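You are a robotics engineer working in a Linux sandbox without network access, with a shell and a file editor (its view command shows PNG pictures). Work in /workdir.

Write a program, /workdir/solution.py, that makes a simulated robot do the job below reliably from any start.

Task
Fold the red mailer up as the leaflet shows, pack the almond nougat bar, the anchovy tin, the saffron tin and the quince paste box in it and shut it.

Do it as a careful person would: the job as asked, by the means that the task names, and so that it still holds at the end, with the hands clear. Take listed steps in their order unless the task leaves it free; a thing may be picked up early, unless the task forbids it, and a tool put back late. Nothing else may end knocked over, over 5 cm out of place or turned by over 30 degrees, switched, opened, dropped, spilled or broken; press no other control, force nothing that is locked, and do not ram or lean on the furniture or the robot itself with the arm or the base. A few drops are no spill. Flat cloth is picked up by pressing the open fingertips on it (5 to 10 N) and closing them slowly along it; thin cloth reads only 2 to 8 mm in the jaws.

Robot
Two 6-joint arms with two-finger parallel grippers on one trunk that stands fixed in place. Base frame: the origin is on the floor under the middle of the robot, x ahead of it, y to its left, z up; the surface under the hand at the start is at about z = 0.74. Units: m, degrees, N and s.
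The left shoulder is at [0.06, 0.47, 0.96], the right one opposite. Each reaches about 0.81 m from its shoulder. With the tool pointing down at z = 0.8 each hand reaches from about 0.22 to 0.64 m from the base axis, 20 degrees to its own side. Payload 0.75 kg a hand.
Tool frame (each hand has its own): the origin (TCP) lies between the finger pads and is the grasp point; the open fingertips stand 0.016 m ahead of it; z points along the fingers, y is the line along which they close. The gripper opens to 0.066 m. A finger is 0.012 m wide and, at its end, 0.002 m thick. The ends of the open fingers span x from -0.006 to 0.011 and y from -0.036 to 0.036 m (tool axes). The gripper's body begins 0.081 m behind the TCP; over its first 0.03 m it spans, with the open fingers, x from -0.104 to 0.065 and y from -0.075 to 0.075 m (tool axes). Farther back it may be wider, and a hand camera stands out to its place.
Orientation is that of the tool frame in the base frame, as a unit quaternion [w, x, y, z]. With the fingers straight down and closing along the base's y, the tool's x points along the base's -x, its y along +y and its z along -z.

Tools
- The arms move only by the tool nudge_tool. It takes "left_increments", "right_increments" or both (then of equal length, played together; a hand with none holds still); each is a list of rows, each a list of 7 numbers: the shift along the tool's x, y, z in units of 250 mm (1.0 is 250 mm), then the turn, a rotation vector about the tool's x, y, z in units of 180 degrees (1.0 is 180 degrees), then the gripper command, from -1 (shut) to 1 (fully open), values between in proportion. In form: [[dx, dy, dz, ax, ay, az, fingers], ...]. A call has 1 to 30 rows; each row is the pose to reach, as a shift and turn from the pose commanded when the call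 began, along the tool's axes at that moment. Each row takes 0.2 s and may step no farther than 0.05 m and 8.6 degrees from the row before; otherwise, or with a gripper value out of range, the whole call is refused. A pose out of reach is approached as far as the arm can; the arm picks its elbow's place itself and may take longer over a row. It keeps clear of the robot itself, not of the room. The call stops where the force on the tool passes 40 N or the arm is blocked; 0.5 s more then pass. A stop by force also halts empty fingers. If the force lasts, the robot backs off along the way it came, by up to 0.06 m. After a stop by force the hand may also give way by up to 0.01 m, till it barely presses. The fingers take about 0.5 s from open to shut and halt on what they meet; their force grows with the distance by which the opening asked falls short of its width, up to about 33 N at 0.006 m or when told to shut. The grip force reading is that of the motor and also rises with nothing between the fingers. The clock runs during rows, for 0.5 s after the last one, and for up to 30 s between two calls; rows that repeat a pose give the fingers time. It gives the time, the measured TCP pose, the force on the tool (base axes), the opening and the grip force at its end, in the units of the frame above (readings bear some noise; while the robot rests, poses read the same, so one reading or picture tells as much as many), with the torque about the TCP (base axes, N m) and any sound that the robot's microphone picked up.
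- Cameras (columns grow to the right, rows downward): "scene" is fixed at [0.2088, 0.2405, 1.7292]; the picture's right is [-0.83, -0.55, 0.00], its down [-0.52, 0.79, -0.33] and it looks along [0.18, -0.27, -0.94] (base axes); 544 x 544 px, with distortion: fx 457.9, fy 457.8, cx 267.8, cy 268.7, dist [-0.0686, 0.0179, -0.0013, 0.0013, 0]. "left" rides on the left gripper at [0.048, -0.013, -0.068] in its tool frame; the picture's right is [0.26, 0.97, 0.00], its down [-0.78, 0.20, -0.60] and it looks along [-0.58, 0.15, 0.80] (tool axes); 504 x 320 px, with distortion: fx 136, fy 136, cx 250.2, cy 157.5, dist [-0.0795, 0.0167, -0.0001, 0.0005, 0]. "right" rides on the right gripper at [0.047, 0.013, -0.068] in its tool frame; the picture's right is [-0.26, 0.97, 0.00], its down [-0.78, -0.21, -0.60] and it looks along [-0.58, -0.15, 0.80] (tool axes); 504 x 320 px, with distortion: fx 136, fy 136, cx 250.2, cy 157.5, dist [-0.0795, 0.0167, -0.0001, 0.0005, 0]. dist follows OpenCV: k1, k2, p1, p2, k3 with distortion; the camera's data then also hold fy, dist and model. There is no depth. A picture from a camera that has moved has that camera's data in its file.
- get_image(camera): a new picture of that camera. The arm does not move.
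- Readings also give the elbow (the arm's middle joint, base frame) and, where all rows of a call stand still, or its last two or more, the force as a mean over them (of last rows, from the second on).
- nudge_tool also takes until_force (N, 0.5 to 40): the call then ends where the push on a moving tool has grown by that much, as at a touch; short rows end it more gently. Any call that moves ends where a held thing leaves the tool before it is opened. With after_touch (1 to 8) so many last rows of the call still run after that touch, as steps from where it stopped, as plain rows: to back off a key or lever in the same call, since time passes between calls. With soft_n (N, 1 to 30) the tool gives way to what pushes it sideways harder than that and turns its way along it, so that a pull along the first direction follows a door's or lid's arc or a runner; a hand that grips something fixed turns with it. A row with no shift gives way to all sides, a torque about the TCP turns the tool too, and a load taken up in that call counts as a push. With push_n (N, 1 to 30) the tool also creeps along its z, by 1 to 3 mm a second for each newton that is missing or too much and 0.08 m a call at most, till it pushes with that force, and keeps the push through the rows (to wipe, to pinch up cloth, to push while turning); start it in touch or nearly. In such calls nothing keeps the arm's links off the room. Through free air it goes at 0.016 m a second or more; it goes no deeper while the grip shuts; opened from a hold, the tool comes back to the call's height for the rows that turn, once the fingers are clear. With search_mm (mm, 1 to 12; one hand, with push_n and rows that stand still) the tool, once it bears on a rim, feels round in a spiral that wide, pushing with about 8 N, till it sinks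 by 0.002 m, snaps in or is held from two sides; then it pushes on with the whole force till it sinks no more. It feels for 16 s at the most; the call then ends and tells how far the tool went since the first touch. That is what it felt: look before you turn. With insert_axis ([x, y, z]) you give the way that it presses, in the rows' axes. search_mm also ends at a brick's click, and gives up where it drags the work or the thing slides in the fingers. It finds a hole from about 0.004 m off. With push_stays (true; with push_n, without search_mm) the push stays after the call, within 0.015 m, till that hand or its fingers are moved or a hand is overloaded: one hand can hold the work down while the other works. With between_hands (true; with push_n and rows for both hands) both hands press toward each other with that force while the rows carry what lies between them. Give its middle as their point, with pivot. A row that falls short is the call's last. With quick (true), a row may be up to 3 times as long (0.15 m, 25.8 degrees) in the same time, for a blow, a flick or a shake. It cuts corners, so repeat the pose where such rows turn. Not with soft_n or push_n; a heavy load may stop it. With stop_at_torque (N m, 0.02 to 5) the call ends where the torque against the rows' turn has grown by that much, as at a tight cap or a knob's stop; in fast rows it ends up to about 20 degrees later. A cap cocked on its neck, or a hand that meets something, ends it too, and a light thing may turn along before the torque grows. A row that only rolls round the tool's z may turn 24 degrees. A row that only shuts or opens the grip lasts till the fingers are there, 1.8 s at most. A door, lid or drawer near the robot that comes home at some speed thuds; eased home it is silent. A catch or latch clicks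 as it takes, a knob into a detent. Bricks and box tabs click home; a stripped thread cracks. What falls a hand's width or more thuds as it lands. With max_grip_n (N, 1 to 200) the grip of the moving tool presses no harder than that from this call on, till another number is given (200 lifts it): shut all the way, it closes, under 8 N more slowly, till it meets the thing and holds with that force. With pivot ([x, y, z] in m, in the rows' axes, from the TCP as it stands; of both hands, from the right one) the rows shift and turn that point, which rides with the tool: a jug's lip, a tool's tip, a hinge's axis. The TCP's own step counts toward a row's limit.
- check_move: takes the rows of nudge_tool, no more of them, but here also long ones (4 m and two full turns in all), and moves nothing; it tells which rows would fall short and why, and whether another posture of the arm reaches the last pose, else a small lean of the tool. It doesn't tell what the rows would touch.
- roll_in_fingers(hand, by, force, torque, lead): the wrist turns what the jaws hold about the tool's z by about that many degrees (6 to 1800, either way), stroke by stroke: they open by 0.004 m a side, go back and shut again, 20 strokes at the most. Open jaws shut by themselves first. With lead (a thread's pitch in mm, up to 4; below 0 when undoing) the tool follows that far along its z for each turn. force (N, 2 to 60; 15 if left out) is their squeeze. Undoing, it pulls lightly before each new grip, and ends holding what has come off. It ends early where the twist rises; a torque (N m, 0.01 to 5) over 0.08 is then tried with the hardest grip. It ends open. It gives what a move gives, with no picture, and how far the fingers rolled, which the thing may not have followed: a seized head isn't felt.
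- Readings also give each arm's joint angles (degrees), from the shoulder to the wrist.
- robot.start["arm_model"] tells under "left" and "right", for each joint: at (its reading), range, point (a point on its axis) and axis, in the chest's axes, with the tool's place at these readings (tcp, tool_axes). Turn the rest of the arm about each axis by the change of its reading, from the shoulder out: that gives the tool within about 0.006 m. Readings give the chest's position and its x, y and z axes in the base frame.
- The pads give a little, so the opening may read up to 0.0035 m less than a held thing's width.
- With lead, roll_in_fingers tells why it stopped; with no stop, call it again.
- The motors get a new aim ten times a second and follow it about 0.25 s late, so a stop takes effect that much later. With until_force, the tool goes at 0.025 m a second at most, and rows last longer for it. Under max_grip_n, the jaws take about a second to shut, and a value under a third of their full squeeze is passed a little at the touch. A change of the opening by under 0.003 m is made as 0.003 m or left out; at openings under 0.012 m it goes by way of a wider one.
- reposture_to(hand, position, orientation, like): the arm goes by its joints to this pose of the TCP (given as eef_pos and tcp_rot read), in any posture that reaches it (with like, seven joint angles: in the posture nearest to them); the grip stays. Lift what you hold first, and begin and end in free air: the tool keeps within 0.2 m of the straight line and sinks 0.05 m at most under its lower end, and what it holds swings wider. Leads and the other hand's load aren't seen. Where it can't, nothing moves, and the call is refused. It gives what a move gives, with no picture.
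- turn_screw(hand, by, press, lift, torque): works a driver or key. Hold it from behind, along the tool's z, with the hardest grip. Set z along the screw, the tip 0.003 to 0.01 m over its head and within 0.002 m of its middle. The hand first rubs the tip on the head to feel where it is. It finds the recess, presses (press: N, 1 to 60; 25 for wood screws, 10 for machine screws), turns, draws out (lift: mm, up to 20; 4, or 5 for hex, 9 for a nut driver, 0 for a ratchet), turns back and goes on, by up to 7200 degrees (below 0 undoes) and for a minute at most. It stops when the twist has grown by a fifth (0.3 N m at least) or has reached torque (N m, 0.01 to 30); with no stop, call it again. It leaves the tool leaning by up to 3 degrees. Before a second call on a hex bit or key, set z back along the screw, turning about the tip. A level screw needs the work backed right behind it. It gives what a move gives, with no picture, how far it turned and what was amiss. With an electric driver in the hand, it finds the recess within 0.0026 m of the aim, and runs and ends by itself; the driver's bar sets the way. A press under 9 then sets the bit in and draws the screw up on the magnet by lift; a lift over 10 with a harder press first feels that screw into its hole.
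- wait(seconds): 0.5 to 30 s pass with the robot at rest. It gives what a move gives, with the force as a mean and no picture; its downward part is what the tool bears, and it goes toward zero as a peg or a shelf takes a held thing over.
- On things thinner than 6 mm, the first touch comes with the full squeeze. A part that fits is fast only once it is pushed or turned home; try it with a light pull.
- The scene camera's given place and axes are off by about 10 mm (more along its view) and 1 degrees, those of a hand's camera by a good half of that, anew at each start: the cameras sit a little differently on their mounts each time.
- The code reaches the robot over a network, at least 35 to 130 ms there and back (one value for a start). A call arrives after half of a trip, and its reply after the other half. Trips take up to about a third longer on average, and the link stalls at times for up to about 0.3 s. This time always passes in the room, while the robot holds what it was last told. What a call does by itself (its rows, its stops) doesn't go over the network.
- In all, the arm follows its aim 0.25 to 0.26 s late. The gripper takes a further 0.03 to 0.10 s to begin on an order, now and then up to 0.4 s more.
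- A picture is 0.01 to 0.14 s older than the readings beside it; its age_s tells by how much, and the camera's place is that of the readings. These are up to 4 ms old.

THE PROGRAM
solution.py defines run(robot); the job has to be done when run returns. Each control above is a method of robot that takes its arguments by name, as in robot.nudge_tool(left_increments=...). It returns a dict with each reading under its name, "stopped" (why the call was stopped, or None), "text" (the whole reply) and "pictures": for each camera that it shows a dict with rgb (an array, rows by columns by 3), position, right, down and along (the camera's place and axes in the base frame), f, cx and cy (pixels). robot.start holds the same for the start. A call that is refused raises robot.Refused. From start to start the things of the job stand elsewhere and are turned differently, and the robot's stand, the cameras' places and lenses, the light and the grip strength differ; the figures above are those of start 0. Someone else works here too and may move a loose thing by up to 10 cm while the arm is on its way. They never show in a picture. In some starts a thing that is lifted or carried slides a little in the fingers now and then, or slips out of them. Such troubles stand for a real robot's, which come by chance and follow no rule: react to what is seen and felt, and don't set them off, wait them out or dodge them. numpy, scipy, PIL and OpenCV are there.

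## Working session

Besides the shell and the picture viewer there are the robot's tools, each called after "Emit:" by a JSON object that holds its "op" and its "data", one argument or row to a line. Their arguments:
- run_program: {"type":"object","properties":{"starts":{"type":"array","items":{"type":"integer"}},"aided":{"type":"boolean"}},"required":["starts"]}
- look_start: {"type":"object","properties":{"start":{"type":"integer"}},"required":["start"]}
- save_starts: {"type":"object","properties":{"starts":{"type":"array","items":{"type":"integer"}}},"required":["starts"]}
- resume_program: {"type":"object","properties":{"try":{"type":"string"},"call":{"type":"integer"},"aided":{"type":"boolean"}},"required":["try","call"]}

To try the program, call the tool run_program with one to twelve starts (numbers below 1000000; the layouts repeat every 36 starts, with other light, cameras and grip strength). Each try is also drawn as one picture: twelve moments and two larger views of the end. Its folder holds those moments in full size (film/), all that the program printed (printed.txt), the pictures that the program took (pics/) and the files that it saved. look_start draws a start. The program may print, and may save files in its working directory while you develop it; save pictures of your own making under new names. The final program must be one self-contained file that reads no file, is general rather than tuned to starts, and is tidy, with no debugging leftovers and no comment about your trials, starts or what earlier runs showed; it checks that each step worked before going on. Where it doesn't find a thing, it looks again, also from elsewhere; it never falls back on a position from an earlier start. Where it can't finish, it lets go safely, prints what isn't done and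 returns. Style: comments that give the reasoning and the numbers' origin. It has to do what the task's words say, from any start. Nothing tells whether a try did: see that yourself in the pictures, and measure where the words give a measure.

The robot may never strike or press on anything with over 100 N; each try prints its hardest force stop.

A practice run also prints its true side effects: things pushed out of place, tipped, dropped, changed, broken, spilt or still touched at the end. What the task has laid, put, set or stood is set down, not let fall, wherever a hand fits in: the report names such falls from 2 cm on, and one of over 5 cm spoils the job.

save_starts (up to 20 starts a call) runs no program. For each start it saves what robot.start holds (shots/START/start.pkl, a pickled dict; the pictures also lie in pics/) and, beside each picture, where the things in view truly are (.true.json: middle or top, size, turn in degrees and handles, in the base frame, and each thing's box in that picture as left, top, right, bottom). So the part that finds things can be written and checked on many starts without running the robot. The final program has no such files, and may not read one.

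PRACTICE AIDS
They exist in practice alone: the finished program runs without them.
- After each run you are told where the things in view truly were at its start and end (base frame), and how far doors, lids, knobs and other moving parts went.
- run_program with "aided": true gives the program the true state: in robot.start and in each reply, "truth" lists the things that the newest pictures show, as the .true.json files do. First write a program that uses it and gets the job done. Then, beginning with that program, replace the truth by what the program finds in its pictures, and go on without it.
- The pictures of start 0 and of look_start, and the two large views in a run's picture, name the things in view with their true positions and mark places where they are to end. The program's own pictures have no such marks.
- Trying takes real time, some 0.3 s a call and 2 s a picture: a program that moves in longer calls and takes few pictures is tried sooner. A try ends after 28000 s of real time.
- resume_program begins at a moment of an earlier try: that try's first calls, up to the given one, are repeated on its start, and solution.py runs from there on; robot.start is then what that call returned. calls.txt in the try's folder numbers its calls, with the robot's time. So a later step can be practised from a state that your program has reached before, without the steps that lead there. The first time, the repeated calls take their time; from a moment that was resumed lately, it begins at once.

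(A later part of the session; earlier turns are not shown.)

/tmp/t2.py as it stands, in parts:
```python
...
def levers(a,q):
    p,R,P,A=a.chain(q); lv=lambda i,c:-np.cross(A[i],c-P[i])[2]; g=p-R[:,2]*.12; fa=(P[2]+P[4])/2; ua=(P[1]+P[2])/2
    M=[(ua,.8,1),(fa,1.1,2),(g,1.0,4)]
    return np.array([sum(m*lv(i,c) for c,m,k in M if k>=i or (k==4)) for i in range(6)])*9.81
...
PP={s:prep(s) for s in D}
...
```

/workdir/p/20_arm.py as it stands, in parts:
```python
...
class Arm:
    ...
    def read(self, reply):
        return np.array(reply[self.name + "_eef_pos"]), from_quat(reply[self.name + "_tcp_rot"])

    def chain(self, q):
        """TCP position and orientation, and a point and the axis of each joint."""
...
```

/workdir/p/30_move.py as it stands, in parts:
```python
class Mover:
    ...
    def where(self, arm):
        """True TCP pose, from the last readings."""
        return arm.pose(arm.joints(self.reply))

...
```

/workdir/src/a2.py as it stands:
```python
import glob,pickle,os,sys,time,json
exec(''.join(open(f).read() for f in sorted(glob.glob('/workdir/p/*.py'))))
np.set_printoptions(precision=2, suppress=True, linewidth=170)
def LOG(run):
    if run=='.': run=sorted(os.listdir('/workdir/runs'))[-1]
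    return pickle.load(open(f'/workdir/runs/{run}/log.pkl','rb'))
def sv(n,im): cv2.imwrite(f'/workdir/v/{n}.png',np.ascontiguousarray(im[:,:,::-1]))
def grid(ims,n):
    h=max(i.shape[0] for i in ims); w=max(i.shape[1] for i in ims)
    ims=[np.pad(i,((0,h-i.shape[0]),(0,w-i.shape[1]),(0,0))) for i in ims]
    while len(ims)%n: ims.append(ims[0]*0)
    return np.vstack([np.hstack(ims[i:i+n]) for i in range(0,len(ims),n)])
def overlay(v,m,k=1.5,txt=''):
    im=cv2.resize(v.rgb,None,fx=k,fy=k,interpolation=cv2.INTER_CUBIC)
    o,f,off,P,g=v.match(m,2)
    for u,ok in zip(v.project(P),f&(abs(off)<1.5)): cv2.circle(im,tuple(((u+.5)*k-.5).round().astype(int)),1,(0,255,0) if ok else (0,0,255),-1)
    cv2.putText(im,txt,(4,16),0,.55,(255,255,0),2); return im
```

View /workdir/v/a.png

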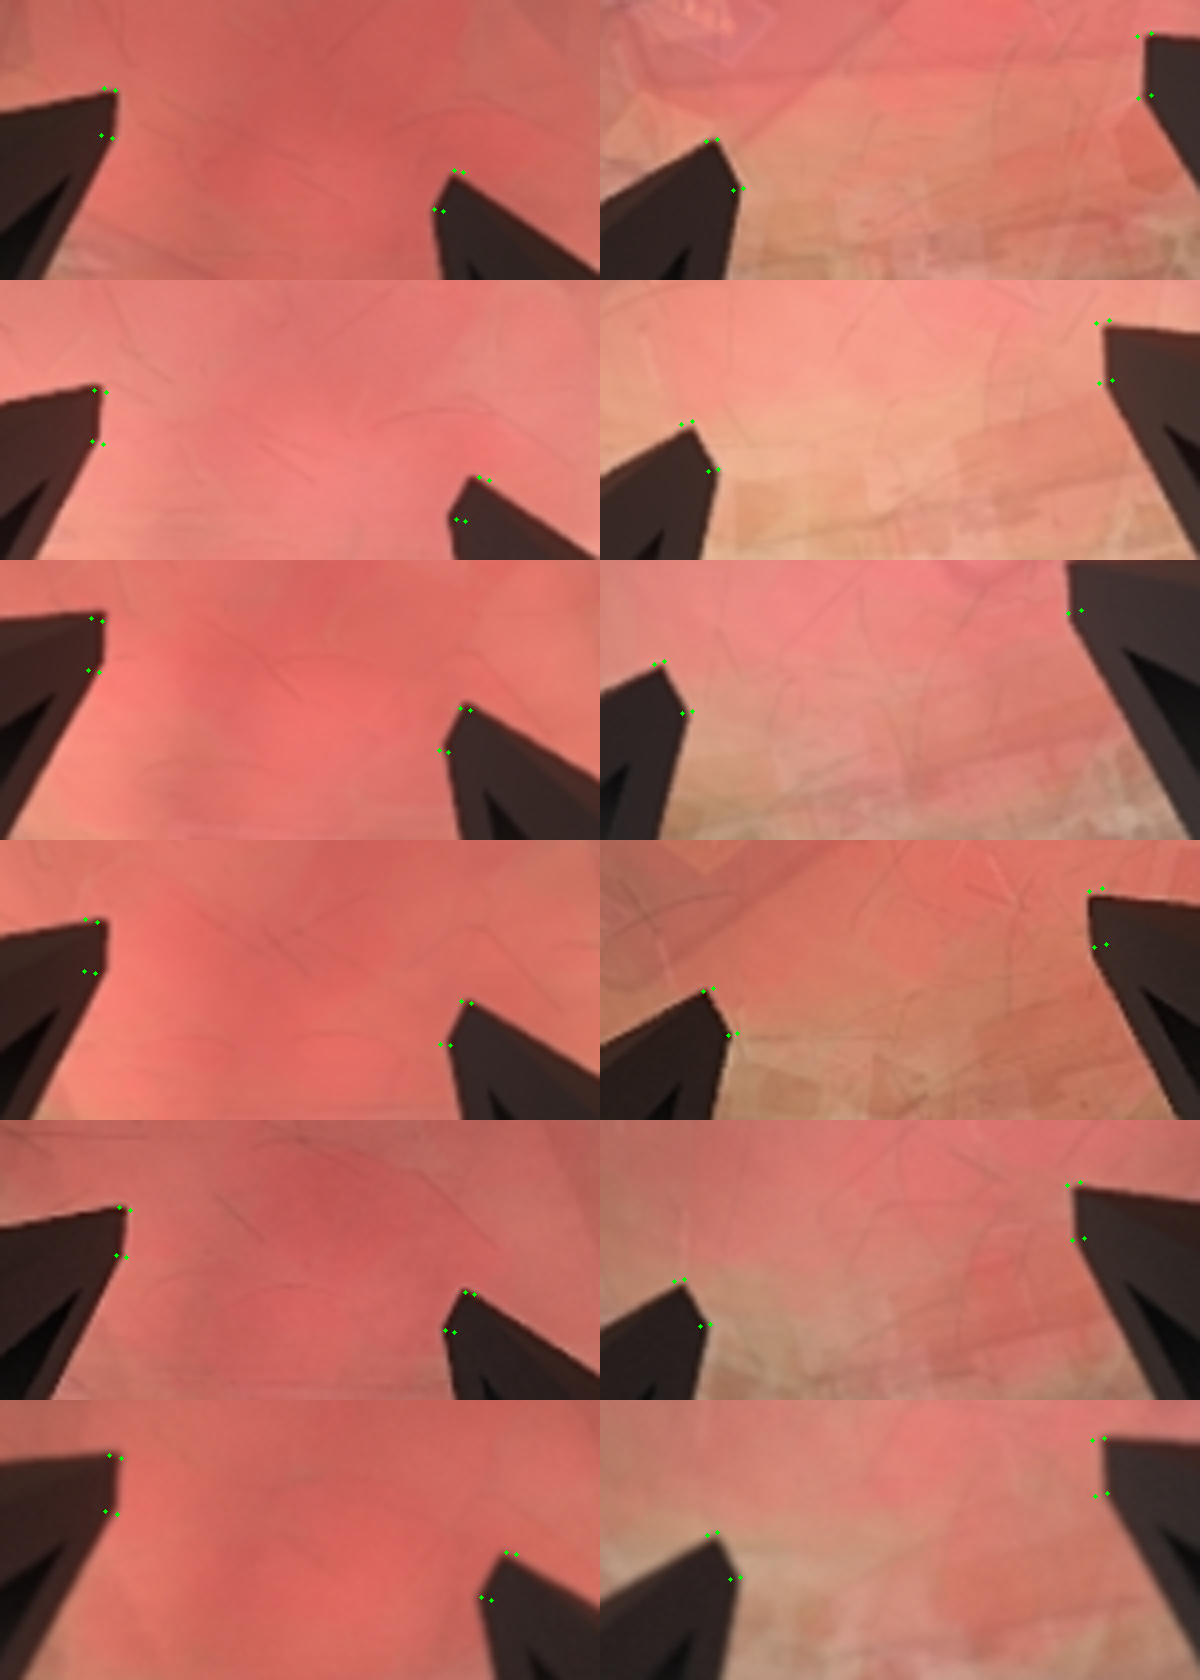

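```bash
cd /workdir && cat > /tmp/t4.py <<'E'
__name__='x'
exec(open('/tmp/t2.py').read())
allr=[]
for s in D:
    arms,R,c=PP[s]
    for h in arms:
        rr=[r for r in R if r['h']==h]; d=np.degrees([r['qc']-r['q'] for r in rr]); qc=np.degrees([r['qc'] for r in rr]); dq=np.diff(qc,axis=0); d=d[1:]
        tau=np.array([levers(arms[h],r['q']) for r in rr])[1:]
        out=[]
        for j in range(6):
            ok=abs(dq[:,j])>2.5; Am=np.c_[np.sign(dq[ok,j]),np.ones(ok.sum())]; co=np.linalg.lstsq(Am,d[ok,j],rcond=None)[0]
            out.append('%5.2f%+5.2f(%.2f)'%(*co,(d[ok,j]-Am@co).std()))
            allr+=[(s,h=='left',j,np.sign(a),t,b,a) for a,t,b in zip(dq[ok,j],tau[ok,j],d[ok,j])]
        print(s,h[0],' '.join(out))
a=np.array(allr)
im=np.full((600,1500,3),255,np.uint8)
for j in range(6):
    b=a[a[:,2]==j]; x=b[:,4] if j in(1,2,3,4) else b[:,6]; ox,oy=(j%3)*500,(j//3)*300
    cv2.line(im,(ox,oy+150),(ox+480,oy+150),(0,0,0)); cv2.putText(im,f'J{j+1} x {x.min():.2f}..{x.max():.2f}',(ox+5,oy+15),0,.5,(0,0,0))
    for xx,r in zip(x,b): cv2.circle(im,(ox+10+int((xx-x.min())/np.ptp(x)*460),oy+150-int(r[5]*110)),3,(255,0,0) if r[3]>0 else (0,0,255),-1 if r[1] else 1)
sv('a',im)
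E
python3 /tmp/t4.py
```

```text
5 l  0.31+0.02(0.10)  0.51-0.96(0.04)  0.50-0.53(0.12)  0.23+0.04(0.20)  0.20+0.03(0.25)  0.48+0.13(0.54)
5 r  0.21-0.02(0.08)  0.56-0.91(0.17)  0.32-0.47(0.12)  0.62-0.10(0.30)  0.17-0.17(0.27)  0.33-0.28(0.69)
0 l  0.22+0.05(0.08)  0.52-0.87(0.06)  0.42-0.55(0.13)  0.03-0.04(0.27)  0.24+0.09(0.16)  0.98+0.65(1.46)
0 r  0.34-0.02(0.09)  0.63-1.12(0.15)  0.32-0.52(0.08)  0.22-0.18(0.19)  0.19-0.19(0.17) -0.11+0.04(0.49)
6 l  0.29+0.02(0.11)  0.31-0.62(0.21)  0.57-0.33(0.09)  0.41-0.11(0.20)  0.27-0.04(0.24)  0.03+0.05(0.27)
6 r  0.28-0.03(0.05)  0.71-1.25(0.23)  0.39-0.54(0.27)  0.00+0.14(0.38)  0.09-0.13(0.18)  0.29-0.15(0.32)
13 l  0.20-0.02(0.11)  0.46-0.97(0.18)  0.30-0.49(0.20)  0.15+0.02(0.22)  0.10+0.07(0.13)  0.63+0.15(0.43)
13 r  0.25-0.03(0.08)  0.69-1.40(0.17)  0.31-0.51(0.24)  0.24-0.01(0.17)  0.12-0.09(0.21)  0.25-0.14(0.28)
24 l  0.24-0.01(0.09)  0.34-0.66(0.13)  0.45-0.29(0.08)  0.26-0.06(0.14)  0.30-0.05(0.15)  0.13-0.21(0.45)
24 r  0.25-0.00(0.08)  0.77-1.26(0.19)  0.65-0.60(0.23)  0.30-0.16(0.17)  0.04-0.19(0.15)  0.48+0.10(0.21)
12 l  0.25+0.04(0.14)  0.42-0.69(0.21)  0.37-0.52(0.29)  0.18-0.13(0.22)  0.11-0.03(0.25)  0.92+0.44(0.81)
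12 r  0.22-0.14(0.14)  0.56-1.06(0.24)  0.34-0.34(0.24)  0.24-0.07(0.26)  0.28-0.29(0.24) -0.44+0.10(0.77)
```

View /workdir/v/a.png

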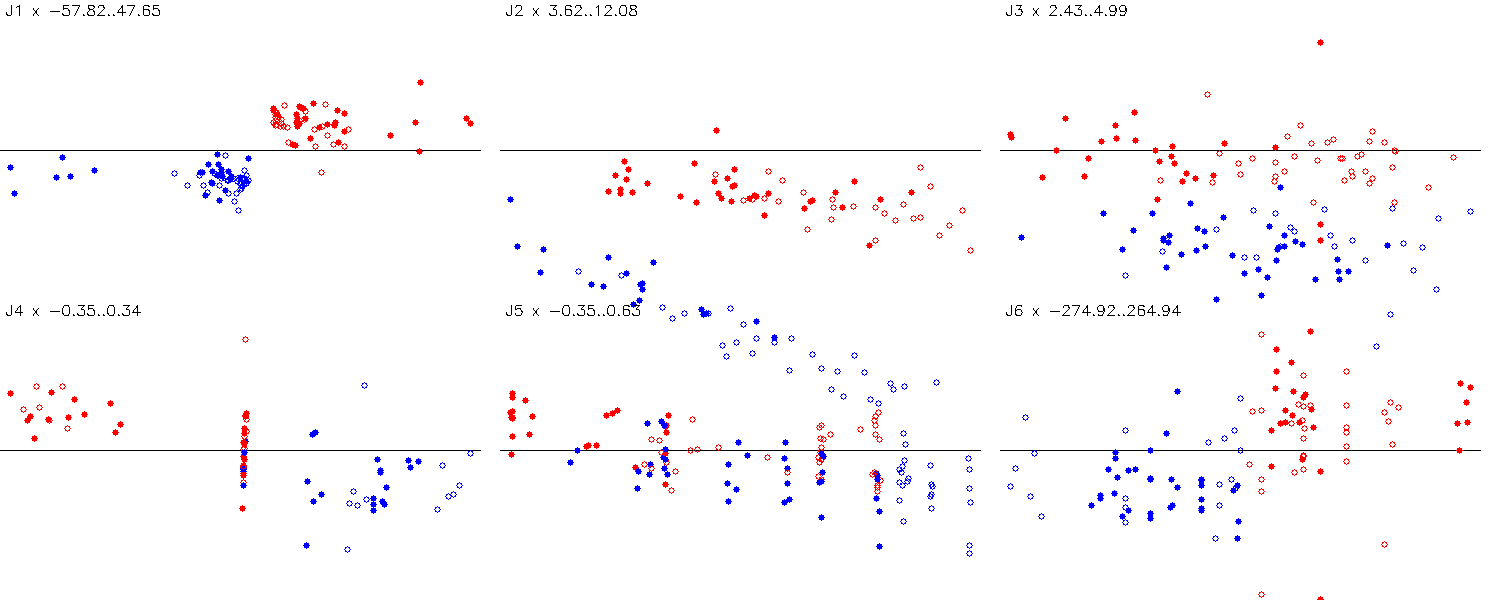

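```bash
cd /workdir && cat > /tmp/t5.py <<'E'
__name__='x'
exec(open('/tmp/t2.py').read())
rows=[]
for s in D:
    arms,R,c=PP[s]
    for h in arms:
        rr=[r for r in R if r['h']==h]; d=np.degrees([r['qc']-r['q'] for r in rr]); qc=np.degrees([r['qc'] for r in rr]); dq=np.diff(qc,axis=0,prepend=qc[:1])
        rows.append((d,dq,np.array([levers(arms[h],r['q']) for r in rr]),qc))
d,dq,tau,qc=[np.array(x) for x in zip(*rows)]
res=np.full(d.shape,np.nan)
for j in range(6):
    ok=(abs(dq[...,j])>2.5)&((abs(qc[...,4])>20)|(j<3)); sg=np.sign(dq[...,j]); t=tau[...,j]
    Am=np.stack([sg,sg*abs(t),t],-1); co=np.linalg.lstsq(Am[ok],d[...,j][ok],rcond=None)[0]; res[...,j]=np.where(ok,d[...,j]-Am@co,np.nan)
    r=res[...,j]; print(j+1,co.round(3),'std',np.nanstd(r).round(2),'lag1',(np.nanmean(r[:,1:]*r[:,:-1])/np.nanvar(r)).round(2),'lag3',(np.nanmean(r[:,3:]*r[:,:-3])/np.nanvar(r)).round(2),'by time',np.nanstd(r[:,1:],0))
print(res[0].T);print(res[2].T)
L=LOG('013_start5'); print(L[3]['r']['text'][:1500])
E
python3 /tmp/t5.py 2>/dev/null
```

```text
1 [0.26 0.   0.  ] std 0.12 lag1 0.12 lag3 -0.0 by time [0.09 0.07 0.1  0.1  0.13 0.07 0.07 0.06 0.11 0.17 0.16]
2 [ 0.09  0.07 -0.13] std 0.15 lag1 0.06 lag3 -0.17 by time [0.13 0.22 0.06 0.17 0.15 0.12 0.12 0.11 0.12 0.15 0.14]
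3 [ 0.31  0.02 -0.12] std 0.22 lag1 0.13 lag3 -0.1 by time [0.2  0.26 0.14 0.24 0.15 0.21 0.17 0.14 0.17 0.3  0.27]
4 [-0.01 72.04 70.73] std 0.22 lag1 0.0 lag3 -0.01 by time [0.17 0.26  nan 0.14 0.19 0.13 0.33 0.1  0.37 0.09 0.04]
5 [ 0.06  0.1  -0.4 ] std 0.2 lag1 0.02 lag3 -0.04 by time [0.23 0.19 0.19 0.16 0.21 0.2  0.17 0.19 0.18 0.09 0.19]
6 [   0.31  -17.59 -125.58] std 0.29 lag1 -0.01 lag3 0.08 by time [0.2  0.33 0.2  0.17 0.24 0.21 0.3  0.25 0.34 0.21 0.44]
[[  nan  0.13   nan -0.21  0.07  0.13 -0.11  0.14  0.01  0.11  0.08 -0.11]
 [  nan  0.04  0.1   0.09  0.18  0.05 -0.01   nan   nan   nan   nan -0.03]
 [  nan -0.18 -0.16 -0.24 -0.26  0.02  0.05  0.13  0.1   0.12 -0.03 -0.12]
 [  nan -0.08  0.14   nan   nan   nan  0.08  0.23 -0.04 -0.27 -0.03  0.07]
 [  nan  0.32 -0.08  0.15  0.29   nan -0.27   nan -0.26  0.09  0.1  -0.01]
 [  nan -0.04 -0.06 -0.32 -0.25   nan -0.1  -0.25  0.23  0.49  0.12 -0.4 ]]
[[  nan   nan  0.11 -0.04  0.05  0.04  0.02 -0.01  0.18 -0.08  0.18 -0.  ]
 [  nan -0.09 -0.02  0.    0.22 -0.15  0.06   nan   nan   nan  0.11  0.02]
 [  nan  0.07  0.02  0.12 -0.28 -0.1  -0.26 -0.18 -0.17 -0.22 -0.14 -0.05]
 [  nan  0.06 -0.52   nan   nan   nan -0.14  0.21 -0.13  0.3   0.03 -0.01]
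 [  nan -0.17 -0.07 -0.1   0.25   nan  0.25   nan  0.1   0.21  0.24 -0.11]
 [  nan -0.    0.39  0.05  0.01   nan  0.24 -0.12  0.14 -0.23  0.08  0.21]]
time: 3.8
left_eef_pos: [0.3263, 0.0639, 0.9226]
left_tcp_rot: [-0.012, 0.143, 0.99, 0.014]
left_wrist_force: [8.0, -14.9, -0.2]
left_wrist_torque: [0.14, 0.0, 0.16]
left_grip_width: 0.0661
left_gripper_force: 0.0
left_joint angles: [56.7, 29.9, 0.0, 73.2, 0.0, 79.1, 40.2]
left_elbow: [0.1701, 0.302, 1.1909]
right_eef_pos: [0.3299, -0.3308, 0.993]
right_tcp_rot: [-0.012, -0.23, 0.973, -0.004]
right_wrist_force: [7.6, 3.9, 0.8]
right_wrist_torque: [0.0, 0.13, -0.12]
right_grip_width: 0.0661
right_gripper_force: 0.0
right_joint angles: [27.3, -7.9, 0.0, 111.9, 0.0, 77.5, 0.7]
right_elbow: [0.0759, -0.4619, 1.2649]
left joints allow a turn about the tool's z of: [210.0, -130.0]
chest position: [-0.0001, 0.0, 0.9601]
chest axes: [[1.0, 0.0, 0.0], [0.0, 1.0, 0.0], [0.0, 0.0, 1.0]]
```

```bash
cd /workdir && cat > /tmp/t6.py <<'E'
__name__='x'
exec(open('/tmp/t2.py').read())
rows=[]
for s in D:
    arms,R,c=PP[s]
    for h in arms:
        a=arms[h]; rr=[r for r in R if r['h']==h]; qc=np.degrees([r['qc'] for r in rr]); dq=np.diff(qc,axis=0,prepend=qc[:1])
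        for r,d in zip(rr[1:],dq[1:]):
            p,_,P,A=a.chain(r['q']); J=np.vstack([np.cross(A,p-P).T,A.T]); w=np.r_[r['r'][h+'_wrist_force'],r['r'][h+'_wrist_torque']]
            rows.append((np.degrees(r['qc']-r['q']),J.T@w,levers(a,r['q']),d,np.degrees(r['q'])))
d,tr,tau,dq,q=[np.array(x) for x in zip(*rows)]
im=np.full((600,1500,3),255,np.uint8)
for j in range(6):
    ok=abs(q[:,4])>25; Am=np.c_[d[:,j],tau[:,j]] if j in(1,2,3,4) else d[:,j:j+1]; co=np.linalg.lstsq(Am[ok],tr[ok,j],rcond=None)[0]
    print(j+1,co,'res',(tr[ok,j]-Am[ok]@co).std().round(3),'of',tr[ok,j].std().round(3))
    x=d[ok,j]+(co[1]/co[0]*tau[ok,j] if j in(1,2,4) else 0); y=tr[ok,j]; ox,oy=(j%3)*500,(j//3)*300
    cv2.putText(im,f'J{j+1} x {x.min():.2f}..{x.max():.2f} y {y.min():.2f}..{y.max():.2f}',(ox+5,oy+15),0,.5,(0,0,0))
    for xx,yy,g in zip(x,y,dq[ok,j]): cv2.circle(im,(ox+10+int((xx-x.min())/np.ptp(x)*460),oy+290-int((yy-y.min())/np.ptp(y)*270)),3,(255,0,0) if g>0 else (0,0,255),-1)
sv('a',im)
E
python3 /tmp/t6.py 2>/dev/null
```

```text
1 [-1.07] res 0.59 of 0.641
2 [-0.44  0.  ] res 0.859 of 0.915
3 [-5.07 -0.56] res 1.577 of 2.707
4 [0.05 0.7 ] res 0.218 of 0.245
5 [ 0.01 -1.3 ] res 1.795 of 1.836
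6 [-0.24] res 0.086 of 0.133
```

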